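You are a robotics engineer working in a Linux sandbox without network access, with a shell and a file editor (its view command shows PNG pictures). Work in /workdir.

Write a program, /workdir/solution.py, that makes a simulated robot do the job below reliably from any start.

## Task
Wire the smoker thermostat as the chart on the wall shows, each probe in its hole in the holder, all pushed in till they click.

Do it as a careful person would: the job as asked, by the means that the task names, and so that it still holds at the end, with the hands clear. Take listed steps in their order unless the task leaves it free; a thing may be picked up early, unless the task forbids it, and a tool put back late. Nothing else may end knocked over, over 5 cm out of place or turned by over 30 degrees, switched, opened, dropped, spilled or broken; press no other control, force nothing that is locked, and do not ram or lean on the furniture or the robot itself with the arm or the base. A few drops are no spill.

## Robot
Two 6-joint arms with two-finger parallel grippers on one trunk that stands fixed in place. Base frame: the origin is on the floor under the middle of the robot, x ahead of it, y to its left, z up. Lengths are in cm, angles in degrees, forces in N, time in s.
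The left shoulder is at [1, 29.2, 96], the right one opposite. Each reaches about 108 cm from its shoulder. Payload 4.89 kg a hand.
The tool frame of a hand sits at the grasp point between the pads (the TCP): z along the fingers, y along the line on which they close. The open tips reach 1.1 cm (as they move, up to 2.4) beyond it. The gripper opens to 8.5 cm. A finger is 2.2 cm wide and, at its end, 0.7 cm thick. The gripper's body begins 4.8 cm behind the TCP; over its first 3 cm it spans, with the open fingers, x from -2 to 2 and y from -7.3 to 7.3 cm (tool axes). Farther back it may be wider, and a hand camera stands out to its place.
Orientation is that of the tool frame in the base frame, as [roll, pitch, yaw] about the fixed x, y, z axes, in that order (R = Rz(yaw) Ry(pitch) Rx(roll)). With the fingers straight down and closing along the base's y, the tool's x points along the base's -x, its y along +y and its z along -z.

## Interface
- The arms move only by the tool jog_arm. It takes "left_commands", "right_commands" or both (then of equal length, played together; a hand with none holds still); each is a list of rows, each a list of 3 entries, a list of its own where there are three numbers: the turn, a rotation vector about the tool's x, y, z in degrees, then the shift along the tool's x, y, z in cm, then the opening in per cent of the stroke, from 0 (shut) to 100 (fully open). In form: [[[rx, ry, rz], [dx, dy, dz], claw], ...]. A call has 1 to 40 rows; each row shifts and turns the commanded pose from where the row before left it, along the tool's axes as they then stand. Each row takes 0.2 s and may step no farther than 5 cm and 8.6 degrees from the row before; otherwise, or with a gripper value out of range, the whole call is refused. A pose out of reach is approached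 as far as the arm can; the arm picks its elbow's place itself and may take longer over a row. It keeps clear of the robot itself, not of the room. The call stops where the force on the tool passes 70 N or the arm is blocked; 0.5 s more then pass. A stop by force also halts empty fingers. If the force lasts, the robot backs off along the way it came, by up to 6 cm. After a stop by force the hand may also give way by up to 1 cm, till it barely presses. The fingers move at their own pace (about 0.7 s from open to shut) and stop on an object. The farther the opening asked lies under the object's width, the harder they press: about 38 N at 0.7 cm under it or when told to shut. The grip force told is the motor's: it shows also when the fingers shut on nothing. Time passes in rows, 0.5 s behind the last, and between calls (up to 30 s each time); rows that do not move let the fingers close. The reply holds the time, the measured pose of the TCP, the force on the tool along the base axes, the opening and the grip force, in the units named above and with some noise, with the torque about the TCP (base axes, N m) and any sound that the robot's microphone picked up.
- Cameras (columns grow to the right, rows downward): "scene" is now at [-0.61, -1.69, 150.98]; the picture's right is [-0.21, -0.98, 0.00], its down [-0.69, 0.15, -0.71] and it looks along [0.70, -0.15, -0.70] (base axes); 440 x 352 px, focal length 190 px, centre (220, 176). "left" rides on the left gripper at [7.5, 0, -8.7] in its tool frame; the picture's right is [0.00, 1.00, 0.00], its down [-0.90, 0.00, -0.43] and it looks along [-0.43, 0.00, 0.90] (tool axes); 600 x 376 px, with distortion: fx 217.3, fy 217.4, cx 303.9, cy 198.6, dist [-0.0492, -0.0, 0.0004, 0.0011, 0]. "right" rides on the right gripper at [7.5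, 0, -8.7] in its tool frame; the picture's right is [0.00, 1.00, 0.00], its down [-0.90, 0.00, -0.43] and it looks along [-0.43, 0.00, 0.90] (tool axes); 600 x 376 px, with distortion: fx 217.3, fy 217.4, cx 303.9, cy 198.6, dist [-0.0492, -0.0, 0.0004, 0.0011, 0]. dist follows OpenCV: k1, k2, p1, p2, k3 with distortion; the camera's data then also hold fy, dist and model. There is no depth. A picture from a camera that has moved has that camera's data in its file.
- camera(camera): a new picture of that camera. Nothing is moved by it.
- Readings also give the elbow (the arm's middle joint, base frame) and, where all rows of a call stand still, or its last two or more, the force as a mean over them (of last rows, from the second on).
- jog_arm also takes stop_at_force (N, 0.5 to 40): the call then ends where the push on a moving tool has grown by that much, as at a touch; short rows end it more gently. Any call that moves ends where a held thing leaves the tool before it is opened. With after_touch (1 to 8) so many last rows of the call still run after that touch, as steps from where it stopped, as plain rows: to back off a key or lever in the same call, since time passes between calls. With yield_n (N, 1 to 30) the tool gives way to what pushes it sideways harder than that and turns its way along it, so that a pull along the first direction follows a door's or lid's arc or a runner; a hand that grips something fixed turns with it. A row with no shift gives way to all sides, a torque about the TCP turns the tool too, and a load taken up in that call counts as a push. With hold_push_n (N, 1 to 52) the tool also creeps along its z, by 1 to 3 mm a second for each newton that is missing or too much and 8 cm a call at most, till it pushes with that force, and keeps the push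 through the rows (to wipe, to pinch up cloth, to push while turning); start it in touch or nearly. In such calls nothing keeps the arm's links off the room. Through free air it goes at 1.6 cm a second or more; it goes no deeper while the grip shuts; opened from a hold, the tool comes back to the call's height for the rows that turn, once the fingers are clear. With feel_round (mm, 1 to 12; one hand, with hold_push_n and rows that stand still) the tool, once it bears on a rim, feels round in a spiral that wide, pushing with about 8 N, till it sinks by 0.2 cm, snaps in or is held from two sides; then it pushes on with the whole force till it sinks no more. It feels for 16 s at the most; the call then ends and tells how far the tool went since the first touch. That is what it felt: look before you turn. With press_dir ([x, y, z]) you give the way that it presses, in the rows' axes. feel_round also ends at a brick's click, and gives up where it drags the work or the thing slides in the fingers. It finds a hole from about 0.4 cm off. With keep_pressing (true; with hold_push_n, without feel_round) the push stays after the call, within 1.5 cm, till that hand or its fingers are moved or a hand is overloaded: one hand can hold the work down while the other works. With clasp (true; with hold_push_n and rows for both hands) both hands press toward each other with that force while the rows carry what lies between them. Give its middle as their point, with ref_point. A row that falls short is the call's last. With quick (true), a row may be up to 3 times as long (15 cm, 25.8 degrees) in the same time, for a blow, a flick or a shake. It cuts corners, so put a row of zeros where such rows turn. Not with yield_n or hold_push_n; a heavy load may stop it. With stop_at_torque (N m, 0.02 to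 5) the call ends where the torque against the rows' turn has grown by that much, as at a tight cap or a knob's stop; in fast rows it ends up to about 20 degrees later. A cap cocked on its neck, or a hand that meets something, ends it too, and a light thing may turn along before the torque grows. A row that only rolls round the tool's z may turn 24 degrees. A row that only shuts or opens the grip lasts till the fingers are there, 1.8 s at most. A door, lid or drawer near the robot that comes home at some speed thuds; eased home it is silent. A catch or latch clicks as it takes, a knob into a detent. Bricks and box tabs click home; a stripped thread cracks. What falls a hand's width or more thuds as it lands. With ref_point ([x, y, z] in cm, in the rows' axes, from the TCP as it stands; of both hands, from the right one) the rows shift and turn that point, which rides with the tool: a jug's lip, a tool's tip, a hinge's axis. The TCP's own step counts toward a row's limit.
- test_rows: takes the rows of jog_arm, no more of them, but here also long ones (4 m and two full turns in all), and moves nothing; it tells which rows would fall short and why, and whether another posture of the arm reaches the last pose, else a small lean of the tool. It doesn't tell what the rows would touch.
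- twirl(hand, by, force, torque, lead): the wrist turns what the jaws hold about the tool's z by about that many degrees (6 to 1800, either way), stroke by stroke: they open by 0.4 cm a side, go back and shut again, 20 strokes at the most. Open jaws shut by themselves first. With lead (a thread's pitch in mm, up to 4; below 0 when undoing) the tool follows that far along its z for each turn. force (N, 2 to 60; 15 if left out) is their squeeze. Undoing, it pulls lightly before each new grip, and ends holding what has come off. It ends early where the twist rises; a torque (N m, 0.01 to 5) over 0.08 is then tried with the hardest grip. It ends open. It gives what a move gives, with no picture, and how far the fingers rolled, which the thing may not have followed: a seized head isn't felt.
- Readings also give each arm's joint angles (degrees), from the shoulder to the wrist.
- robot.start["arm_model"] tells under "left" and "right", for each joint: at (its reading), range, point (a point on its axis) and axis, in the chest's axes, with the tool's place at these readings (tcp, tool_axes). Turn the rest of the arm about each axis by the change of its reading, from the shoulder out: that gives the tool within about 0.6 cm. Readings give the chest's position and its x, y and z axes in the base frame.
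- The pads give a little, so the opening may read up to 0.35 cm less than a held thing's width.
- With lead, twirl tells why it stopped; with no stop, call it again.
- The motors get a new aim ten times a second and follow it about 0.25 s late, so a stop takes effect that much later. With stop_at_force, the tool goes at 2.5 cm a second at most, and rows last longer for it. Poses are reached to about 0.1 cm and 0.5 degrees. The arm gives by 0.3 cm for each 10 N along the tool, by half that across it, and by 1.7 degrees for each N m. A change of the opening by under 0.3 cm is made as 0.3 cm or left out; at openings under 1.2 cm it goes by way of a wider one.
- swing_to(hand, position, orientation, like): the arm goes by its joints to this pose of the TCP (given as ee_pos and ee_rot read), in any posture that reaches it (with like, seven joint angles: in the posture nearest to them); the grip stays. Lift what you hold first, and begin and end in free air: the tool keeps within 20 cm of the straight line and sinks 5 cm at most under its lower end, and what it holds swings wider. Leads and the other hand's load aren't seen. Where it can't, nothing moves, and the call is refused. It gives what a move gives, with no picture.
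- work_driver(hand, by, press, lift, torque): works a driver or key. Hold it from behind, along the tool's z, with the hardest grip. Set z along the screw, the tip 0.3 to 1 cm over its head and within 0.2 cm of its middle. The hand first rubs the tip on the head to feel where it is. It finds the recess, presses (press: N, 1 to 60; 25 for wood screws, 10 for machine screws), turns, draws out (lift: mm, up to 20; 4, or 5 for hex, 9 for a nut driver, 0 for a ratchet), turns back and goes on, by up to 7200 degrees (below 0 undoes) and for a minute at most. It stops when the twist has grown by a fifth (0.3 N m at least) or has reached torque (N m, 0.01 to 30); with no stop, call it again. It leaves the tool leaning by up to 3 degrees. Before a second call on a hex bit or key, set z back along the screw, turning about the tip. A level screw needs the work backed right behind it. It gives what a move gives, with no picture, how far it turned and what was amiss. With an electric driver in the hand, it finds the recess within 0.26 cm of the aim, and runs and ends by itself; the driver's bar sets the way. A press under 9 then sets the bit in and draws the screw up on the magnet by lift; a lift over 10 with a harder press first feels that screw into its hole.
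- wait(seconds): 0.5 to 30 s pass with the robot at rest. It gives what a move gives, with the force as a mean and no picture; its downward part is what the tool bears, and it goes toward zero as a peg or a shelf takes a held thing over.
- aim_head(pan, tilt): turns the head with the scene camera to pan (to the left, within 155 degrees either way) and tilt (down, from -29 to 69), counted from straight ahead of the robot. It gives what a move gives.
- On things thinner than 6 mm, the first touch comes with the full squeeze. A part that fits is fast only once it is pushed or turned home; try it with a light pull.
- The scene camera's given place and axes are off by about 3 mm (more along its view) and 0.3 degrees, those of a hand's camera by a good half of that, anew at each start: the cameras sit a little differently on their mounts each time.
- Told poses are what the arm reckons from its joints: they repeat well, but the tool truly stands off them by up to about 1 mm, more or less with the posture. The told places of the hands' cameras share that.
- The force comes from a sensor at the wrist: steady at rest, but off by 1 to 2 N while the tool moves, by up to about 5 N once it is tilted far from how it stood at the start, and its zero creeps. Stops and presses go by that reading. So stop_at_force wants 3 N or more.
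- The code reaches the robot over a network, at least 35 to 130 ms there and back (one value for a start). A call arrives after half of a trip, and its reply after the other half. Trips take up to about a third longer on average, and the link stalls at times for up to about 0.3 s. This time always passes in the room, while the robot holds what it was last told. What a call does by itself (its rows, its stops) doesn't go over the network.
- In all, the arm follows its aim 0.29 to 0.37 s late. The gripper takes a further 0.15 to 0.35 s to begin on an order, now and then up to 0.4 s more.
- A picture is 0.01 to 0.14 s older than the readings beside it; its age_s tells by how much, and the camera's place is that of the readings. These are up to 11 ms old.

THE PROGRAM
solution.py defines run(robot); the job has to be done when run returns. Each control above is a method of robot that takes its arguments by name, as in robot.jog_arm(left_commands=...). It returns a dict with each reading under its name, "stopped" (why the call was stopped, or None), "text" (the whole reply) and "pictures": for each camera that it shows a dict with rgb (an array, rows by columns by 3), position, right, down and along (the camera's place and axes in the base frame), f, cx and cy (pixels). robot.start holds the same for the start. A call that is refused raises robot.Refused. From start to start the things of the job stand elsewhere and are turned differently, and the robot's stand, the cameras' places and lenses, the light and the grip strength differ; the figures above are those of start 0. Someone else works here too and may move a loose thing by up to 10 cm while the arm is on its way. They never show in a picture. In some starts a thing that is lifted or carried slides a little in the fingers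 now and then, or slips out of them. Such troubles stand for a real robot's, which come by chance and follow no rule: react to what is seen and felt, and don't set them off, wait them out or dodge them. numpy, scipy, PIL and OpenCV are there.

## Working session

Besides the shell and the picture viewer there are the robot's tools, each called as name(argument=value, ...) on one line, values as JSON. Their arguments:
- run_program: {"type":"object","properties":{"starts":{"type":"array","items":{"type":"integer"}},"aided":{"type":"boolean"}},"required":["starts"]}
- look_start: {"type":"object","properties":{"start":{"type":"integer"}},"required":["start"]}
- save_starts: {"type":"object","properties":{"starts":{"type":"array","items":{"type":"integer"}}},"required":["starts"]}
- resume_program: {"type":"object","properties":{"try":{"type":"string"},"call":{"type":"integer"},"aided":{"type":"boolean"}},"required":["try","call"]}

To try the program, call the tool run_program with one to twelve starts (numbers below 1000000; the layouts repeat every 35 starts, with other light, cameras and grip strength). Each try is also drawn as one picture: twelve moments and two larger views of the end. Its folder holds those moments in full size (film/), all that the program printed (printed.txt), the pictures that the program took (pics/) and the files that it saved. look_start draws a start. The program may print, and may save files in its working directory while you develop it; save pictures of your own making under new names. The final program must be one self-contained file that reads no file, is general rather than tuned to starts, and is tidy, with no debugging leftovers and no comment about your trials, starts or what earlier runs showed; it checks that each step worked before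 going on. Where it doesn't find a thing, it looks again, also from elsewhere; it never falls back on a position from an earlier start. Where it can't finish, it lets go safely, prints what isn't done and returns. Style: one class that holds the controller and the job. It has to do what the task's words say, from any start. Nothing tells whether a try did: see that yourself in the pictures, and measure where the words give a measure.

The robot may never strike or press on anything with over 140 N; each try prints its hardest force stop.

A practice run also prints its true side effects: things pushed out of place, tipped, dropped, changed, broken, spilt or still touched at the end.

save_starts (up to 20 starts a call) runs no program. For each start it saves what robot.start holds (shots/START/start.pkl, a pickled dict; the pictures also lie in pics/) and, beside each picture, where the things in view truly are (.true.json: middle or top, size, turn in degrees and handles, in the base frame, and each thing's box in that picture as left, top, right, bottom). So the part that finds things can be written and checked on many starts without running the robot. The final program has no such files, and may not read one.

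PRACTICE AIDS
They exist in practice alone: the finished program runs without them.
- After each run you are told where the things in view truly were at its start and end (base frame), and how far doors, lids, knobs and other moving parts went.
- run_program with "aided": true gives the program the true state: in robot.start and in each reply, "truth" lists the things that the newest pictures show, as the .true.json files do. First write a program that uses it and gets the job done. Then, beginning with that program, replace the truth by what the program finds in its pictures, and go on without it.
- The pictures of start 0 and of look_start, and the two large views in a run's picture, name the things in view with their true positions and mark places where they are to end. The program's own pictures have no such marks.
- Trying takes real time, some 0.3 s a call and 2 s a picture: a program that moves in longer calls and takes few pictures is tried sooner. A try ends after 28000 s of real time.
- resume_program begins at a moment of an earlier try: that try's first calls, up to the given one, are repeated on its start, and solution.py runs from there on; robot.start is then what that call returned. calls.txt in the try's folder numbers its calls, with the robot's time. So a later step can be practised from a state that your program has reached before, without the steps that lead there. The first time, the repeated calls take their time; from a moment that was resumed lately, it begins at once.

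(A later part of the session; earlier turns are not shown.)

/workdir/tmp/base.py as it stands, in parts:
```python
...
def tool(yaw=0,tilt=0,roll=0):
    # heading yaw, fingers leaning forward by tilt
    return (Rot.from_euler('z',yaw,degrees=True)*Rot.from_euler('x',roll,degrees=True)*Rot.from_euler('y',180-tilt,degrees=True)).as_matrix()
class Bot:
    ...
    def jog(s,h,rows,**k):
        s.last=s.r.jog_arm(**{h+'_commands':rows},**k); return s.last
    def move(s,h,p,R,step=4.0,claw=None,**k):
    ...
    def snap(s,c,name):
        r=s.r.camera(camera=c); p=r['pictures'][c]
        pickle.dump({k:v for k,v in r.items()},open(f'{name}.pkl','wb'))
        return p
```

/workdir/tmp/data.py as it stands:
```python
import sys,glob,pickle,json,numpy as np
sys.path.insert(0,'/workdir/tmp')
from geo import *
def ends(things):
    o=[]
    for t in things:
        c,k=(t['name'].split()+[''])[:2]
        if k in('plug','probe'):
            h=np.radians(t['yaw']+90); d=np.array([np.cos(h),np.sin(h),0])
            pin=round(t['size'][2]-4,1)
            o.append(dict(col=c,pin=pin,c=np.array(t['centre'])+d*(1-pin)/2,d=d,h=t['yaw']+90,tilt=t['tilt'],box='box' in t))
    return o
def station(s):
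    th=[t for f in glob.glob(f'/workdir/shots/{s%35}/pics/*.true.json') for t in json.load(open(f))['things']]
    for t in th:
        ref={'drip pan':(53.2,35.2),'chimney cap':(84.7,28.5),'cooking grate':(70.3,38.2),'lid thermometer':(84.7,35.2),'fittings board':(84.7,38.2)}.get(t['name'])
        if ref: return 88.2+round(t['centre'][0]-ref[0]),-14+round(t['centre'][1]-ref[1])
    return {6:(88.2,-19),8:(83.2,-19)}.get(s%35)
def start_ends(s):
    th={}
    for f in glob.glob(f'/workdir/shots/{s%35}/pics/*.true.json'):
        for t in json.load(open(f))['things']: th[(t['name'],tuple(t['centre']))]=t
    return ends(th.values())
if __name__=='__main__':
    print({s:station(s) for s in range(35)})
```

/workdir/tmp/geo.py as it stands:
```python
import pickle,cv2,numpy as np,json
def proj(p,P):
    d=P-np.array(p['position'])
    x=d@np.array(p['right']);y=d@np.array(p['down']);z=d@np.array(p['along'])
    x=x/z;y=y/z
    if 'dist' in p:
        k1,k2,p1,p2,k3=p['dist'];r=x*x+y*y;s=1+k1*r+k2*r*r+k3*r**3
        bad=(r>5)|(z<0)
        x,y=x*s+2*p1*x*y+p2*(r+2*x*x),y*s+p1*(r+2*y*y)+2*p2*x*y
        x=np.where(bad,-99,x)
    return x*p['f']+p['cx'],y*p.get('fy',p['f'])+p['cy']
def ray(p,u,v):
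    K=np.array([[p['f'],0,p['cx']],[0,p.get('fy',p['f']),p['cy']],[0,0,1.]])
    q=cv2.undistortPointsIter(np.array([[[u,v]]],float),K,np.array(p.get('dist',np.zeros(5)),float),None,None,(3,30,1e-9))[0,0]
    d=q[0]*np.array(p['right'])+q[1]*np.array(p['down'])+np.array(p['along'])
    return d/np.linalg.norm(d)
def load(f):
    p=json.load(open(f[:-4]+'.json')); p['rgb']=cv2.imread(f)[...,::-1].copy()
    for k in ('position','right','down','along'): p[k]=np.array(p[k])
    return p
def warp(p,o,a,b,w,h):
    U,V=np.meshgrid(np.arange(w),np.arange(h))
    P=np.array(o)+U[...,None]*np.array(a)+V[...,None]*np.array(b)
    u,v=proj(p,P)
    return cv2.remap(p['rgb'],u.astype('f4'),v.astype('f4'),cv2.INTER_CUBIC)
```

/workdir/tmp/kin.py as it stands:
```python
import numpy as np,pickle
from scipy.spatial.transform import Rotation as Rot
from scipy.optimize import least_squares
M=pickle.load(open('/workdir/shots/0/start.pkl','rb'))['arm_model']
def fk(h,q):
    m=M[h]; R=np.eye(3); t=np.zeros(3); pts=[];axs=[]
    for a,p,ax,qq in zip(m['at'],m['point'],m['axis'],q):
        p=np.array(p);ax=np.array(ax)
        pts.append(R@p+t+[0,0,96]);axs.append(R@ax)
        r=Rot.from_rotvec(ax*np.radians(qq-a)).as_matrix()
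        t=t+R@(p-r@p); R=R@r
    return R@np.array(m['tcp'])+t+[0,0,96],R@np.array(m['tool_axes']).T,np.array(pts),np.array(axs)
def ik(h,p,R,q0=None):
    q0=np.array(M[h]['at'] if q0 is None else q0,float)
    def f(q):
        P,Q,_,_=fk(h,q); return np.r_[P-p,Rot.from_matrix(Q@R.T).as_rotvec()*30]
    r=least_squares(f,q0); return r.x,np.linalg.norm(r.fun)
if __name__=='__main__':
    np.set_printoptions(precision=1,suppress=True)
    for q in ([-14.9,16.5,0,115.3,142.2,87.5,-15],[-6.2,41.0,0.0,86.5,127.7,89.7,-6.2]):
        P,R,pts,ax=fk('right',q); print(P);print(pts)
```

View /workdir/tmp/a.png

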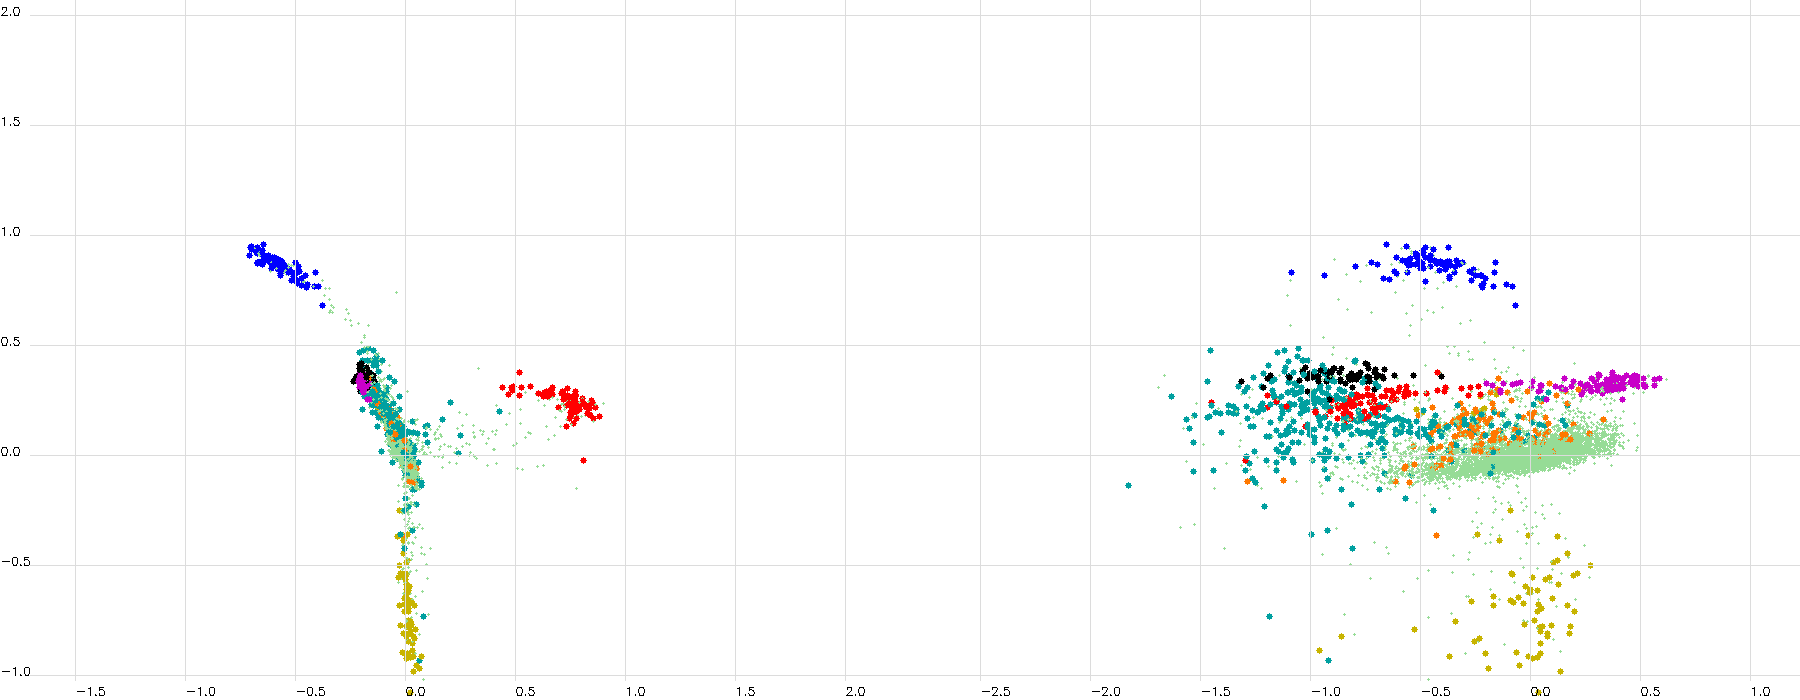

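```bash
cd /workdir; cat > tmp/t.py <<'E'
import sys; sys.path.insert(0,'tmp')
from data import *
p=pickle.load(open('runs/008_start25/o_left1.pkl','rb'))['pictures']['left']
p=pickle.load(open('runs/008_start5/c0.pkl','rb'))['pictures']['left']
X,Y=78.2,-14
S=14
def grid(im,y0,z0,lab):
    for y in range(-30,40,5):
        cv2.line(im,((y0-y)*S,0),((y0-y)*S,im.shape[0]),(0,155,155),1);cv2.putText(im,str(y),((y0-y)*S,12),0,0.4,(255,255,0))
    for z in lab:
        cv2.line(im,(0,(z0-z)*S),(im.shape[1],(z0-z)*S),(0,155,155),1);cv2.putText(im,str(z),(0,(z0-z)*S),0,0.4,(255,255,0))
    return im
a=grid(warp(p,[X,Y+40,92],[0,-1/S,0],[0,0,-1/S],70*S,20*S),40,92,range(74,92,4))
b=grid(warp(p,[X+16,Y+40,82.5],[0,-1/S,0],[-1/S,0,0],70*S,18*S),40,16,range(0,16,4))
cv2.imwrite('tmp/a.png',np.vstack([a,b])[...,::-1])
from kin import *
from base import tool
np.set_printoptions(precision=0,suppress=True)
for h,ys in(('left',(12,1.8,-6.4,-10.2,-14,-20)),('right',(12,1.8,-6.4,-36.5,-46.5))):
    for y in ys: print(h,y,*ik(h,np.array([85.9,y,81]),tool(0,15),[0,50,0,70,140,90,0]))
E
python3 tmp/t.py
```

```text
left 12 [ 12.  54.  -0.  65. 134.  93.  12.] 1.125538868956485e-07
left 1.8 [ 19.  60.   0.  52. 127.  95.  19.] 7.703619699145715e-08
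left -6.4 [ 25.  68.  -0.  36. 118.  96.  24.] 1.6787693005844834e-07
left -10.2 [ 27.  74.  -0.  25. 112.  97.  26.] 7.339003976102582e-08
left -14 [29. 86. -0.  0. 99. 97. 28.] 0.25723505510980116
left -20 [ 32.  86.   0.   0. 103.  97.  30.] 3.2666526836793923
right 12 [ 28.  78.  -0.  17. 108.  97.  27.] 1.101630367666855e-07
right 1.8 [ 22. 108.  -0. -46.  75.  96.  21.] 6.02408508794908e-08
right -6.4 [ 16.  57.   0.  59. 130.  94.  16.] 8.60251079748481e-08
right -36.5 [ -6.  47.  -0.  79. 141.  88.  -6.] 5.091921695438386e-08
right -46.5 [-14.  47.   0.  79. 141.  86. -14.] 2.535690933811506e-07
```

View /workdir/tmp/a.png

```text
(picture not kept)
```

```bash
cd /workdir; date; cat > main.py <<'E'
"""Wire the smoker thermostat as the chart on the wall shows.

Lengths are in cm, angles in degrees, forces in N. Once the row of devices is found, all
geometry is in the bench frame: its origin lies on the bench top under the PIT socket,
x points into the sockets, y to the left and z up.
"""
from itertools import product
from types import SimpleNamespace

import cv2
import numpy as np
from scipy.optimize import least_squares
from scipy.spatial.transform import Rotation


class ThermostatWiring:
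    # The wall chart: each lead's thermostat socket and its other socket, in working order.
    CHART = {"blue": ("FLAT", "HOLDER C"), "yellow": ("POINT", "HOLDER A"), "red": ("PIT", "HOLDER B"),
             "white": ("FAN", "BLOWER"), "black": ("POWER", "BATTERY")}

    # The sockets: place along the row of devices, and length of the pin that each one takes.
    BARREL, JACK, PROBE = 1.0, 1.4, 5.0
    SOCKETS = {"BATTERY": (26.0, BARREL), "BLOWER": (15.8, BARREL), "POWER": (7.6, BARREL), "FAN": (3.8, BARREL),
               "PIT": (0.0, JACK), "FLAT": (-3.8, JACK), "POINT": (-7.6, JACK),
               "HOLDER A": (-14.1, PROBE), "HOLDER B": (-18.3, PROBE), "HOLDER C": (-22.5, PROBE)}
    SOCKET_HEIGHT = 5.0
    BENCH_HEIGHT = 74.0

    # Fixed things to keep clear of, each as its lowest and highest corner.
    DEVICES = [((0, 21.7, 0), (9.7, 30.2, 8.5)), ((0, 11.3, 0), (12, 20.2, 12)), ((3, 13, 0), (9, 18.5, 16)),
               ((0, -10, 0), (13, 10, 12)), ((0, -24.8, 0), (9.7, -11.8, 8.5))]
    ROOM = [((21.5, -99, -99), (99, 99, 199)), ((-199, -99, -99), (99, -56, 199)),
            ((-199, -99, -99), (-38, -44, 199)), ((-45, 39, 0), (22, 99, 5))]

    # A lead's end, measured from the middle of its handle: boot, handle and pin in a line.
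    HANDLE, HANDLE_RADIUS, BOOT, BOOT_RADIUS, CABLE_RADIUS = 1.5, 0.68, 1.0, 0.36, 0.19

    # The gripper.
    STROKE, FINGER_REACH = 8.5, 2.46
    TILT = 15.0             # forward lean of the fingers on a plug that is to be pushed in
    GRIP_BACK = 0.25        # the pads sit this far behind the handle's middle
    HOVER, CARRY, CRUISE = 7.0, 8.0, 21.0

    # Forces at which a move ends: in transit, at a touch, and pushing a plug home.
    GUARD, TOUCH, PUSH = 10.0, 5.0, 30.0

    # Where to try the pin (y, z), round the place at which the socket is expected.
    SEARCH = [(0, 0), (0, 0.27), (0, -0.27), (0.24, 0.13), (-0.24, 0.13), (0.24, -0.14), (-0.24, -0.14),
              (0, 0.54), (0, -0.54), (0, 0.8)]

    def __init__(self, robot):
        self.robot = robot
        self.state = robot.start
        self.arms = robot.start["arm_model"]
        self.chest = np.array(robot.start["chest position"]), np.array(robot.start["chest axes"]).T
        self.origin, self.axes = np.array([0.0, 0.0, self.BENCH_HEIGHT]), np.eye(3)
        self.aim = {hand: self.pose(hand) for hand in self.arms}
        self.opening = dict.fromkeys(self.arms, self.STROKE)
        self.socket_shift = {}
        self.working = None
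        self.seated = set()
        self.clicked = False
        self.random = np.random.default_rng(0)

    # ------------------------------------------------------------------ moving

    @staticmethod
    def attitude(heading, tilt, roll=0.0):
        """Fingers down and leaning by tilt toward the heading, with the hand camera trailing."""
        return Rotation.from_euler("yxz", [180 - tilt, roll, heading], degrees=True).as_matrix()

    @staticmethod
    def direction(heading, pitch=0.0):
        heading, pitch = np.radians([heading, pitch])
        return np.array([np.cos(heading) * np.cos(pitch), np.sin(heading) * np.cos(pitch), np.sin(pitch)])

    @staticmethod
    def wrap(angle):
        return (angle + 180.0) % 360.0 - 180.0

    def pose(self, hand):
        turn = Rotation.from_euler("xyz", self.state[hand + "_ee_rot"], degrees=True).as_matrix()
        return (np.array(self.state[hand + "_ee_pos"]) - self.origin) @ self.axes, self.axes.T @ turn

    def jog(self, hand, steps, **options):
        """Play (turn, shift) steps with the present opening; tells whether they ran to their end."""
        claw = 100 * self.opening[hand] / self.STROKE
        rows = [[list(map(float, turn)), list(map(float, shift)), claw] for turn, shift in steps]
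        for first in range(0, len(rows), 40):
            self.state = self.robot.jog_arm(**{hand + "_commands": rows[first:first + 40]}, **options)
            self.clicked |= any(sound in str(self.state.get("heard")) for sound in ("snap", "click"))
            if self.state["stopped"]:
                self.aim[hand] = self.pose(hand)
                return False
        return True

    def move(self, hand, position, rotation=None, guard=None, step=3.0):
        """Go in a straight line, with a guard only till the force grows by that much."""
        start, frame = self.aim[hand]
        rotation = frame if rotation is None else rotation
        shift = position - start
        turn = Rotation.from_matrix(frame.T @ rotation).as_rotvec(degrees=True)
        count = int(max(np.linalg.norm(shift) / step, np.linalg.norm(turn) / (4 if guard else 7))) + 1
        steps = []
        for _ in range(count):
            steps.append((turn / count, frame.T @ shift / count))
            frame = frame @ Rotation.from_rotvec(turn / count, degrees=True).as_matrix()
        if not self.jog(hand, steps, **({"stop_at_force": guard} if guard else {})):
            return False
        # The pose told scatters round the commanded one, so the aim follows it only in part.
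        reached, frame = self.pose(hand)
        miss, twist = reached - position, Rotation.from_matrix(frame @ rotation.T).as_rotvec()
        gain = 0.3 if np.linalg.norm(miss) < 0.25 and np.linalg.norm(twist) < 0.02 else 1.0
        self.aim[hand] = position + gain * miss, Rotation.from_rotvec(gain * twist).as_matrix() @ rotation
        return np.linalg.norm(miss) < 1.0

    def shift(self, hand, by, **options):
        return self.move(hand, self.aim[hand][0] + by, **options)

    def set_opening(self, hand, opening):
        if opening != self.opening[hand]:
            self.opening[hand] = opening
            self.jog(hand, [(np.zeros(3), np.zeros(3))])

    def rise(self, hand):
        """Draw the hand out backward along its fingers till it is over the devices."""
        position, rotation = self.aim[hand]
        back = rotation[:, 2] / rotation[2, 2]
        if position[2] < 9.5:
            self.shift(hand, back * min(4.0, 10.0 - position[2]), guard=2 * self.GUARD)
        if self.aim[hand][0][2] < 14.5:
            self.shift(hand, back * (15.5 - self.aim[hand][0][2]), step=2.0)

    def travel(self, hand, position, rotation):
        """Take the empty hand to a pose, going over the devices and with the other hand out of the way."""
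        if self.working not in (None, hand):
            self.park(self.working)
        self.working = hand
        self.rise(hand)
        above = np.array([position[0], position[1], max(position[2], 15.5)])
        if not self.move(hand, above, rotation):
            return False
        return above[2] == position[2] or self.move(hand, position, guard=self.GUARD)

    def park(self, hand):
        self.rise(hand)
        self.move(hand, np.array([-28.0, 46.0 if hand == "left" else -22.0, 33.0]), self.attitude(0, 0))
        self.working = None

    # ------------------------------------------------------------------ reach and clearance

    def chain(self, hand, angles):
        """The tool's pose, and a point on each joint's axis and that axis, in the chest's frame."""
        arm = self.arms[hand]
        points, axes = np.array(arm["point"]), np.array(arm["axis"])
        turns = Rotation.from_rotvec(axes * (angles - arm["at"])[:, None], degrees=True).as_matrix()
        frame, offset = np.eye(3), np.zeros(3)
        for joint, turn in enumerate(turns):
            point = points[joint].copy()
            points[joint], axes[joint] = frame @ point + offset, frame @ axes[joint]
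            offset, frame = offset + frame @ (point - turn @ point), frame @ turn
        return frame @ arm["tcp"] + offset, frame @ np.transpose(arm["tool_axes"]), points, axes

    def posture(self, hand, position, rotation):
        """Joint angles and joint places for a pose, or None if the arm doesn't reach it with ease."""
        chest, chest_axes = self.chest
        goal = (self.axes @ position + self.origin - chest) @ chest_axes
        goal_frame = chest_axes.T @ self.axes @ rotation
        heading = np.degrees(np.arctan2(-goal_frame[0, 1], goal_frame[1, 1]))
        angles = np.array([10.0, 40.0, 0.0, 80.0, 125.0, 90.0, 10 + (heading if hand == "left" else -heading)])
        for _ in range(25):
            tool, frame, points, axes = self.chain(hand, angles)
            error = np.r_[goal - tool, 30 * Rotation.from_matrix(goal_frame @ frame.T).as_rotvec()]
            if np.linalg.norm(error) < 0.1:
                low, high = np.transpose(self.arms[hand]["range"])
                if angles[3] < 22 or np.any((low < high) & ((angles < low + 4) | (angles > high - 4))):
                    return None
                return angles, (points @ chest_axes.T + chest - self.origin) @ self.axes
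            jacobian = np.vstack([np.cross(axes, tool - points).T, 30 * axes.T])
            change = np.degrees(np.linalg.solve(jacobian.T @ jacobian + 0.5 * np.eye(7), jacobian.T @ error))
            angles = angles + change * min(1.0, 20 / np.abs(change).max())
        return None

    def outline(self, z, opening):
        """Half the gripper's size along the tool's x and y at the tool's z."""
        levels, gap = [-24, -14, -8.5, -7.8, -5.5, -3, -1.4, 0.5, self.FINGER_REACH], opening / 2
        return (np.interp(z, levels, [5, 4, 3.8, 2, 2, 1.9, 1.4, 1.1, 1.1]),
                np.interp(z, levels, [5, 4, 6.5, 7.2, 7.2, gap + 3.8, gap + 1.9, gap + 1.2, gap + 0.7]))

    def hull(self, opening):
        """Points on the gripper and its camera, in the tool's frame."""
        z = np.r_[np.linspace(self.FINGER_REACH, -9, 13), -11, -14, -19, -24]
        deep, wide = self.outline(z, opening)
        sides = [np.c_[i * deep, j * wide, z] for i, j in product((-1, 0, 1), (-1, -0.5, 0, 0.5, 1))]
        return np.vstack([*sides, list(product((6, 10), (-2.5, 2.5), (-7.5, -13)))])

    @staticmethod
    def distance(points, boxes):
        """Each point's distance from the nearest box, below zero inside one."""
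        low, high = np.transpose(np.array(boxes, float), (1, 0, 2))
        out = np.maximum(low - points[:, None], points[:, None] - high)
        return (np.linalg.norm(np.maximum(out, 0), axis=2) + np.minimum(out.max(2), 0)).min(1)

    def hand_clearance(self, position, rotation, opening):
        plugs = [((-5, y - 0.7, 4.2), (0, y + 0.7, 5.7)) for y, _ in map(self.SOCKETS.get, self.seated)]
        return self.distance(self.hull(opening) @ rotation.T + position, self.DEVICES + self.ROOM + plugs).min()

    def arm_cost(self, hand, position, rotation):
        """How strained the arm is at a pose; infinite if it is out of reach or too near the room."""
        posture = self.posture(hand, position, rotation)
        if posture is None:
            return np.inf
        angles, points = posture
        links = np.vstack([np.linspace(points[3], points[4], 12), points[5:]])
        radii = np.r_[7.0, np.full(10, 5.0), 6.5, 6.0, 6.0]
        room = (self.distance(links, self.ROOM + self.DEVICES) - radii).min()
        return np.inf if room < 1.0 else max(0.0, 3.0 - room) + max(0.0, 50 - angles[3]) / 8

    # ------------------------------------------------------------------ pictures

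    def look(self, hand):
        """A picture of the hand's camera, with the camera's and the tool's pose in the bench frame."""
        picture = self.robot.camera(camera=hand)["pictures"][hand]
        return SimpleNamespace(
            log=np.log(cv2.GaussianBlur(picture["rgb"].astype(np.float32), (0, 0), 0.7) + 6),
            eye=(picture["position"] - self.origin) @ self.axes,
            frame=np.array([picture["right"], picture["down"], picture["along"]]) @ self.axes,
            lens=np.array([[picture["f"], 0, picture["cx"]], [0, picture.get("fy", picture["f"]), picture["cy"]],
                           [0, 0, 1.0]]),
            dist=np.array(picture.get("dist", np.zeros(5)), float), tool=self.pose(hand),
            opening=self.state[hand + "_opening"])

    @staticmethod
    def project(view, points):
        x, y, z = np.moveaxis((points - view.eye) @ view.frame.T, -1, 0)
        x, y = x / np.maximum(z, 1e-3), y / np.maximum(z, 1e-3)
        k1, k2, p1, p2, k3 = view.dist
        r = np.minimum(x * x + y * y, 5.0)
        scale = 1 + r * (k1 + r * (k2 + r * k3))
        x, y = x * scale + 2 * p1 * x * y + p2 * (r + 2 * x * x), y * scale + p1 * (r + 2 * y * y) + 2 * p2 * x * y
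        return x * view.lens[0, 0] + view.lens[0, 2], y * view.lens[1, 1] + view.lens[1, 2]

    @staticmethod
    def rays(view, u, v):
        flat = cv2.undistortPoints(np.c_[u, v].astype(float)[:, None], view.lens, view.dist)[:, 0]
        rays = np.c_[flat, np.ones(len(flat))] @ view.frame
        return rays / np.linalg.norm(rays, axis=1, keepdims=True)

    def sample(self, view, layer, points):
        """A picture layer's values at a two-dimensional array of points."""
        u, v = self.project(view, points)
        return cv2.remap(layer, u.astype(np.float32), v.astype(np.float32), cv2.INTER_LINEAR,
                         borderMode=cv2.BORDER_REPLICATE)

    def visible(self, view, points):
        """Which points lie in the picture and not behind the gripper."""
        u, v = self.project(view, points)
        seen = (u > 1) & (v > 1) & (u < view.log.shape[1] - 2) & (v < view.log.shape[0] - 2)
        position, rotation = view.tool
        eye, sight = (view.eye - position) @ rotation, (points - view.eye) @ rotation
        for plane in (2.0, 1.1, 0.0, -1.1):
            share = (plane - eye[0]) / np.minimum(sight[..., 0], -1e-6)
            y, z = np.abs(eye[1] + share * sight[..., 1]), eye[2] + share * sight[..., 2]
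            deep, wide = self.outline(z, view.opening)
            gap = (y < view.opening / 2 - 0.25) & (z > -4.2)
            seen &= (share > 1) | (z > self.FINGER_REACH + 0.3) | (y > wide + 0.4) | (deep < plane) | gap
        return seen

    @staticmethod
    def raster(x, y, z):
        return np.squeeze(np.stack(np.meshgrid(x, y, z, indexing="ij"), -1))

    def classify(self, view):
        """Add to the view how much each pixel looks like each lead, judged against the wood round it."""
        red, green, blue = np.moveaxis(view.log, -1, 0)
        features = np.dstack([red - green, blue - green, view.log.max(2)])
        bench = self.raster(np.arange(-26, -1, 0.5), np.arange(-50, 34, 0.5), 0.0)
        seen = self.visible(view, bench)
        wood = np.median(self.sample(view, features, bench)[seen], axis=0)
        off = features - wood
        weight = ((np.abs(off[..., 0]) < 0.09) & (np.abs(off[..., 1] + 0.03) < 0.15) & (off[..., 2] > -1.5))
        weight = weight.astype(np.float32)
        near = cv2.GaussianBlur(off * weight[..., None], (0, 0), 9) / (cv2.GaussianBlur(weight, (0, 0), 9) + 1e-4)[..., None]
        a, b, light = np.moveaxis(off - near, -1, 0)

        def ramp(value, low, high):
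            return np.clip((value - low) / (high - low), 0, 1).astype(np.float32)

        plain = ramp(a, -0.45, -0.33) * ramp(a, 0.2, 0.08) * ramp(b, 0.68, 0.54) * ramp(b, -0.25, -0.1)
        view.grey = np.clip(b, -0.1, 0.4).astype(np.float32) * plain
        view.dark = plain * ramp(light, -0.3, -0.75)
        view.paint = {"red": ramp(a, 0.12, 0.5), "blue": ramp(b - a, 0.6, 1.1), "yellow": ramp(b, -0.15, -0.5),
                      "white": plain * ramp(b - a, 0.14, 0.42) * ramp(light, -0.45, -0.2),
                      "black": view.dark * ramp(b - a, 0.03, 0.25)}
        view.clutter = np.max(list(view.paint.values()), axis=0)
        return view

    # ------------------------------------------------------------------ finding the sockets

    def find_battery(self, view):
        """The middle of the green battery's lower front edge, or None."""
        red, green, blue = np.moveaxis(view.log, -1, 0)
        mask = ((green - red > 0.03) & (green - blue > 0.2) & (green > 3.3)).astype(np.uint8)
        count, labels, stats, _ = cv2.connectedComponentsWithStats(cv2.morphologyEx(mask, cv2.MORPH_OPEN, np.ones((3, 3))))
        blobs = [labels == label for label in range(1, count) if stats[label, cv2.CC_STAT_AREA] > 150]
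        for blob in sorted(blobs, key=lambda blob: -np.mean((green - red)[blob])):
            rays = self.rays(view, *np.nonzero(blob)[::-1])
            if rays[:, 2].max() > -0.1:
                continue
            foot, top = (view.eye + rays * (height - view.eye[2]) / rays[:, 2:] for height in (0.0, 8.5))
            front, back = np.percentile(foot[:, 0], 0.5), np.percentile(top[:, 0], 99.5)
            right, left = np.percentile(foot[foot[:, 0] < front + 2, 1], [1, 99])
            if 6.5 < left - right < 10.5 and 7.5 < back - front < 12:
                return np.array([front, (left + right) / 2, 0.0])
        return None

    def find_holes(self, view):
        """Rays to the dark round spots on the device fronts."""
        scale = 20
        face = self.raster(0.0, np.arange(-30, 34, 1 / scale), self.SOCKET_HEIGHT + np.arange(-3.5, 3.5, 1 / scale))
        light = cv2.GaussianBlur(self.sample(view, view.log[..., 1], face), (0, 0), 0.1 * scale)
        turns = np.radians(np.arange(0, 360, 30))
        ring = [np.roll(light, np.round(0.7 * scale * np.array([np.cos(t), np.sin(t)])).astype(int), (0, 1)) for t in turns]
        spot = np.min(ring, axis=0) - light - (np.max(ring, axis=0) - np.min(ring, axis=0)) / 2
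        clear = cv2.erode(self.visible(view, face).astype(np.uint8), np.ones((19, 19)), borderValue=0)
        holes = []
        for i, j in np.argwhere((spot == cv2.dilate(spot, np.ones((21, 21)))) & (spot > 0.08) & (clear > 0)):
            patch = np.s_[i - 9:i + 10, j - 9:j + 10]
            depth = light[patch].max() - light[patch]
            weight = np.maximum(depth - depth[9, 9] / 2, 0)
            holes.append(np.tensordot(weight, face[patch]) / weight.sum() - view.eye)
        return np.reshape([hole / np.linalg.norm(hole) for hole in holes], (-1, 3))

    def socket_place(self, name):
        return np.array([0.0, self.SOCKETS[name][0], self.SOCKET_HEIGHT])

    def fit_sockets(self, views):
        """Shift and turn of the row of sockets that explain the holes in the views, or None."""
        sockets = np.array([self.socket_place(name) for name in self.SOCKETS])
        found = [(view.eye, ray) for view in views for ray in self.find_holes(view)]
        if len(found) < 6:
            return None
        eyes, rays = map(np.array, zip(*found))

        def misses(guess):
            turn = Rotation.from_euler("z", guess[3], degrees=True).as_matrix()
            along = rays @ turn
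            start = (eyes - guess[:3]) @ turn
            gaps = (start - along * start[:, :1] / along[:, :1])[:, None, 1:] - sockets[:, 1:]
            return gaps[np.arange(len(gaps)), np.linalg.norm(gaps, axis=2).argmin(1)]

        guess = min(((x, y, 0, 0) for x, y in product(np.arange(-2.4, 2.5, 0.3), np.arange(-1.8, 1.9, 0.3))),
                    key=lambda guess: np.minimum(np.linalg.norm(misses(guess), axis=1), 0.7).sum())
        guess = least_squares(lambda guess: misses(guess).ravel(), guess, loss="cauchy", f_scale=0.08).x
        matched = np.linalg.norm(misses(guess), axis=1) < 0.2
        return guess if matched.sum() >= 6 and abs(guess[2]) < 0.8 else None

    def socket_views(self, hand, back):
        self.set_opening(hand, self.STROKE)
        for y in (21.0, 6.0) if hand == "left" else (-2.0, -16.0):
            if self.travel(hand, np.array([-back, y, 10.5]), self.attitude(0, 28)):
                yield self.look(hand)

    def locate(self):
        """Set the bench frame: roughly by the green battery, then by the sockets themselves."""
        for x, y in ((58, 8), (54, 22), (54, -4), (45, 10)):
            self.origin, self.axes = np.array([0.0, 0.0, self.BENCH_HEIGHT]), np.eye(3)
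            self.aim = {hand: self.pose(hand) for hand in self.arms}
            self.travel("left", np.array([x, y, 27.0]), self.attitude(0, 25))
            battery = self.find_battery(self.look("left"))
            if battery is None:
                continue
            self.origin = self.origin + battery - [0, self.SOCKETS["BATTERY"][0], 0]
            self.aim = {hand: self.pose(hand) for hand in self.arms}
            fit = self.fit_sockets(self.socket_views("left", 11.0))
            if fit is None:
                self.rise("left")
                continue
            self.origin = self.origin + [fit[0], fit[1], 0]
            self.axes = Rotation.from_euler("z", fit[3], degrees=True).as_matrix()
            self.aim = {hand: self.pose(hand) for hand in self.arms}
            self.socket_shift["left"] = np.zeros(3)
            for back in (9.0, 12.0, 7.0):
                fit = self.fit_sockets(self.socket_views("right", back))
                if fit is not None:
                    self.socket_shift["right"] = np.array([fit[0], fit[1], 0.0])
                    return
        raise RuntimeError("the sockets were not found")

    # ------------------------------------------------------------------ finding the ends of a lead

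    def spot_ends(self, view, colour, centre, reach):
        """Rough places and headings of that colour's handles within reach of the centre."""
        scale = 6
        x = np.arange(max(centre[0] - reach - 4, -33), min(centre[0] + reach + 4, 21), 1 / scale)
        y = np.arange(max(centre[1] - reach - 4, -56), min(centre[1] + reach + 4, 46), 1 / scale)
        bench = self.raster(x, y, self.HANDLE_RADIUS)
        seen = self.visible(view, bench)
        paint, dark = (self.sample(view, layer, bench) * seen for layer in (view.paint[colour], view.dark))
        dx, dy = np.mgrid[-4 * scale:4 * scale + 1, -4 * scale:4 * scale + 1] / scale
        scores = []
        for heading in range(0, 360, 10):
            cos, sin, _ = self.direction(heading)
            along, across = dx * cos + dy * sin, np.abs(dy * cos - dx * sin)

            def band(first, last, inner, outer):
                inside = (along > first) & (along < last) & (across >= inner) & (across < outer)
                return inside / inside.sum()

            body = (band(-1.4, 1.4, 0, 0.55) - 0.8 * band(-1.4, 1.4, 0.95, 1.4) - 0.25 * band(1.9, 3.0, 0, 0.5)
                    + 0.15 * band(-3.8, -2.7, 0, 0.25))
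            boot = 0.3 * band(-2.4, -1.6, 0, 0.3) - 0.15 * band(1.6, 2.4, 0, 0.3)
            scores.append(cv2.filter2D(paint, -1, body) + cv2.filter2D(dark, -1, boot))
        best, headings = np.max(scores, axis=0), 10.0 * np.argmax(scores, axis=0)
        flat = bench.reshape(-1, 3)
        free = (self.distance(flat, self.DEVICES) > 0.3) & (np.linalg.norm(flat[:, :2] - centre[:2], axis=1) < reach)
        best *= (free & (flat[:, 0] > -29)).reshape(best.shape)
        peaks = np.argwhere((best == cv2.dilate(best, np.ones((13, 13)))) & (best > 0.45))
        return [SimpleNamespace(colour=colour, place=bench[i, j], heading=self.wrap(headings[i, j]), pitch=0.0)
                for i, j in sorted(peaks, key=lambda peak: -best[tuple(peak)])[:4]]

    def cover(self, eye, rays, place, axis, blur):
        """How far the handle, the boot and the start of the cable each fill the pixels with these rays."""
        cos = rays @ axis
        sin = np.sqrt(np.maximum(1 - cos ** 2, 1e-4))
        across = np.abs(np.cross(rays, axis) @ (eye - place)) / sin
        along = ((eye - place) @ axis - cos * (rays @ (eye - place))) / sin

        def rod(first, last, radius):
            cap = np.abs(cos) * np.sqrt(np.maximum(radius ** 2 - across ** 2, 1e-3))
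            past = np.abs(along - sin * (first + last) / 2) - sin * (last - first) / 2 - cap
            return (1 - np.tanh((across - radius) / blur)) * (1 - np.tanh(past / blur)) / 4

        rear = -self.HANDLE - self.BOOT
        handle, boot = rod(-self.HANDLE, self.HANDLE, self.HANDLE_RADIUS), rod(rear, -self.HANDLE, self.BOOT_RADIUS)
        cable = rod(rear - 0.8, rear, self.CABLE_RADIUS)
        if (eye - place) @ axis < -self.HANDLE:
            return handle * (1 - boot) * (1 - cable), boot * (1 - cable), cable
        return handle, boot * (1 - handle), cable * (1 - boot) * (1 - handle)

    def refine(self, end, views):
        """Fit the end's outline to the views; with one view it is taken to lie flat."""
        patches = []
        for view in views:
            depth = np.linalg.norm(end.place - view.eye)
            (u, v), radius = self.project(view, end.place), int(4.0 * view.lens[0, 0] / depth)
            rows, columns = np.mgrid[-radius:radius + 1, -radius:radius + 1].reshape(2, -1) + [[int(v)], [int(u)]]
            rays = self.rays(view, columns, rows)
            wanted = np.sum(self.cover(view.eye, rays, end.place, self.direction(end.heading), 0.45), axis=0) > 0.03
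            wanted &= self.visible(view, view.eye + rays * depth)
            wanted &= (rows >= 0) & (columns >= 0) & (rows < view.dark.shape[0]) & (columns < view.dark.shape[1])
            pixels = rows[wanted], columns[wanted]
            patches.append((view.eye, rays[wanted], view.paint[end.colour][pixels], view.dark[pixels],
                            1.2 * depth / view.lens[0, 0]))
        stiffness = 100.0 if len(views) == 1 else 0.5

        def misfit(guess):
            errors = [stiffness * np.array([4 * (guess[2] - self.HANDLE_RADIUS), guess[4] / 4])]
            for eye, rays, paint, dark, blur in patches:
                handle, boot, cable = self.cover(eye, rays, guess[:3], self.direction(*guess[3:]), blur)
                if end.colour == "black":
                    errors.append(handle + boot + cable - paint)
                else:
                    errors += [handle + cable - paint, 0.5 * (boot - dark) * (1 - handle)]
            return np.concatenate(errors)

        fit = least_squares(misfit, [*end.place, end.heading, end.pitch], x_scale=[1, 1, 1, 20, 20], max_nfev=20).x
        eye, rays, paint, _, blur = patches[-1]
        handle, boot, cable = self.cover(eye, rays, fit[:3], self.direction(*fit[3:]), blur)
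        inside, outside = handle > 0.7, handle + boot + cable < 0.05
        match = paint[inside].mean() - paint[outside].mean() if inside.sum() > 20 and outside.any() else 0.0
        end = SimpleNamespace(colour=end.colour, place=fit[:3], heading=self.wrap(fit[3]), pitch=fit[4], match=match)
        end.long_pin = self.long_pin(views[-1], end)
        return end

    def long_pin(self, view, end):
        """How clearly a probe's thin grey rod stands out ahead of the handle."""
        along, across = np.linspace(3.2, 6.0, 12)[:, None, None], np.array([-0.6, 0.0, 0.6])[:, None]
        best = 0.0
        for heading in end.heading + np.arange(-8, 9):
            points = end.place + along * self.direction(heading, end.pitch) + across * self.direction(heading + 90)
            right, middle, left = self.sample(view, view.grey, points).T
            best = max(best, np.percentile(middle - np.minimum(left, right), 30))
        return best

    def find_ends(self, views, colour, centre, reach):
        ends = []
        for end in self.spot_ends(views[-1], colour, centre, reach):
            end = self.refine(end, views)
            if end.match > 0.5 and all(np.linalg.norm(end.place - other.place) > 1.2 for other in ends):
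                ends.append(end)
        return sorted(ends, key=lambda end: -end.match)

    def trace_cable(self, view, end):
        """Places and headings along the cable behind an end, a centimetre apart."""
        place = end.place - (self.HANDLE + self.BOOT) * self.direction(end.heading)
        heading, trace = end.heading, []
        bends = np.arange(-30, 31, 5)
        for count in range(14):
            place[2] = max(self.CABLE_RADIUS, self.HANDLE_RADIUS - 0.15 * (count + 1))
            ways = np.array([-self.direction(heading + bend) for bend in bends])
            ahead = place + ways[:, None] * np.linspace(0.4, 1.6, 5)[:, None]
            fit = (self.sample(view, view.paint[end.colour], ahead) * self.visible(view, ahead)).mean(1)
            best = np.argmax(fit - np.abs(bends) / 300)
            if fit[best] < 0.15:
                break
            place, heading = place + ways[best], self.wrap(heading + bends[best])
            trace.append((place.copy(), heading))
        return trace

    def survey(self, hand, x, y):
        self.travel(hand, np.array([x, y, self.CRUISE]), self.attitude(0, 3))
        return self.classify(self.look(hand))

    def nearer_hand(self, y):
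        return "left" if y + self.origin[1] > -4 else "right"

    def search(self, colour, count):
        """Look from one place after another till that many loose ends of the lead are in view."""
        middle = np.mean([self.SOCKETS[name][0] for name in self.CHART[colour]])
        best = None, []
        for x, y in ((-12, middle), (-3, middle - 14), (-17, middle + 13), (-17, middle - 8), (-3, middle + 20)):
            y = np.clip(y, -26, 34)
            view = self.survey(self.nearer_hand(y), x, y)
            ends = self.find_ends([view], colour, np.array([x, y]), 34)[:count]
            best = max(best, (view, ends), key=lambda found: len(found[1]))
            if len(ends) == count:
                break
        return best

    # ------------------------------------------------------------------ choosing a grip

    def crowding(self, view, place, heading, along, across):
        """The share of a patch of bench, given along and across a heading, that leads take up."""
        points = (np.array([place[0], place[1], 0.3]) + np.reshape(along, (-1, 1, 1)) * self.direction(heading)
                  + np.reshape(across, (-1, 1)) * self.direction(heading + 90))
        return np.mean(self.sample(view, view.clutter, points) * self.visible(view, points))

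    def grips(self, view, end):
        """Ways to take an end by its handle or cable, each with what speaks against it."""
        flat = abs(end.pitch) < 6 and end.place[2] < self.HANDLE_RADIUS + 0.3
        handle = end.place - self.GRIP_BACK * self.direction(end.heading, end.pitch)
        handle[2] = self.HANDLE_RADIUS if flat else max(handle[2], self.HANDLE_RADIUS)
        holds = [(handle, end.heading, 0.0, skew, roll) for skew, roll in product((0, -15, 15, -30, 30), (0, -10, 10))]
        holds += [(place, heading, 3.5 + count, 0, 0)
                  for count, (place, heading) in enumerate(self.trace_cable(view, end)) if count % 2]
        for (place, heading, behind, skew, roll), flip, opening in product(holds, (0, 180), (3.0, 2.2)):
            radius = self.CABLE_RADIUS if behind else self.HANDLE_RADIUS
            if opening < 2.0 + abs(skew) / 30:
                continue
            swept = np.linspace(radius + 0.35, opening / 2 + 0.8, 6)
            crowd = self.crowding(view, place, heading + skew, np.linspace(-1.2, 1.2, 9), np.r_[-swept, swept])
            for tilt in (3.0,) if behind else (self.TILT, 0.0, 30.0):
                rotation = self.attitude(heading + skew + flip, tilt, roll)
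                lowest = (self.hull(opening) @ rotation[2]).min()
                depth = max((place[2] + lowest - 0.06) / rotation[2, 2], 1.6)
                if depth > self.FINGER_REACH + 0.15:
                    continue
                direct = flat and not behind and not flip and tilt == self.TILT
                cost = (0 if direct else 6 + 0.15 * behind + 2 * bool(behind) + flip / 180) + abs(skew) / 10
                yield SimpleNamespace(
                    end=end, place=place, behind=behind, flip=flip, tilt=tilt, opening=opening, direct=direct,
                    heading=self.wrap(heading + skew + flip), rotation=rotation, position=place - depth * rotation[:, 2],
                    cost=cost + abs(roll) / 8 + 0.5 * (3.0 - opening) + 25 * crowd)

    def plan(self, view, choices, daring, hands):
        """The best grip for any of the (end, socket) choices that an arm can carry out, or None."""
        options = []
        for end, socket in choices:
            for grip in self.grips(view, end):
                grip.socket = socket
                grip.cost += abs(end.place[1] - self.SOCKETS[socket][0]) / 10 + daring * self.random.random()
                options.append(grip)
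        seat = self.attitude(0, self.TILT)
        at_socket = {(hand, socket): self.arm_cost(hand, self.socket_place(socket) - [2.3, 0, -2.1], seat)
                     for hand, (_, socket) in product(hands, choices)}
        best = None
        for grip in sorted(options, key=lambda grip: grip.cost):
            if best and grip.cost >= best.cost:
                break
            hover = grip.position + [0, 0, self.HOVER]
            room = min(self.hand_clearance(position, grip.rotation, grip.opening)
                       for position in np.linspace(grip.position, hover, 4))
            if room < 0.35:
                continue
            for hand in hands:
                cost = grip.cost + max(0.0, 1.0 - room) + 0.7 * (hand != self.working)
                cost += max(self.arm_cost(hand, position, grip.rotation) for position in (grip.position, hover + [0, 0, 6]))
                direct = grip.direct and np.isfinite(at_socket[hand, grip.socket])
                cost += at_socket[hand, grip.socket] if direct else 6 * grip.direct
                if cost < (best.cost if best else np.inf):
                    best = SimpleNamespace(**{**vars(grip), "hand": hand, "cost": cost, "direct": direct})
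        return best

    # ------------------------------------------------------------------ handling

    def holding(self, hand):
        return self.state[hand + "_opening"] > 0.9

    def approach(self, overview, grip, daring):
        """Hover over the end and look again till the grip agrees with a close view; gives that grip or None."""
        hand = grip.hand
        for _ in range(3):
            self.set_opening(hand, grip.opening)
            hover = grip.position + [0, 0, self.HOVER]
            if self.pose(hand)[0][2] > 14.5:
                arrived = self.travel(hand, hover, grip.rotation)
            else:
                arrived = self.move(hand, hover, grip.rotation, guard=self.GUARD)
            if not arrived:
                return None
            view = self.classify(self.look(hand))
            ends = self.find_ends([view], grip.end.colour, grip.end.place, 2.5)
            if not ends:
                return grip if grip.behind and self.crowding(view, grip.place, 0, [-0.2, 0, 0.2], [-0.2, 0, 0.2]) > 0.3 else None
            end = ends[0]
            both = self.refine(end, [overview, view])
            if both.match > end.match - 0.05 and np.linalg.norm(both.place - end.place) < 3:
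                end = both
            pin = self.SOCKETS[grip.socket][1]
            if pin != self.BARREL and not self.seated & set(self.CHART[end.colour]):
                grip.socket = self.CHART[end.colour][int(end.long_pin > 0.08)]
            better = self.plan(view, [(end, grip.socket)], daring, [hand])
            if better is None:
                return None
            turn = Rotation.from_matrix(better.rotation @ grip.rotation.T).magnitude()
            near = np.linalg.norm(better.position - grip.position) < 1.5 and turn < np.radians(25)
            grip = better
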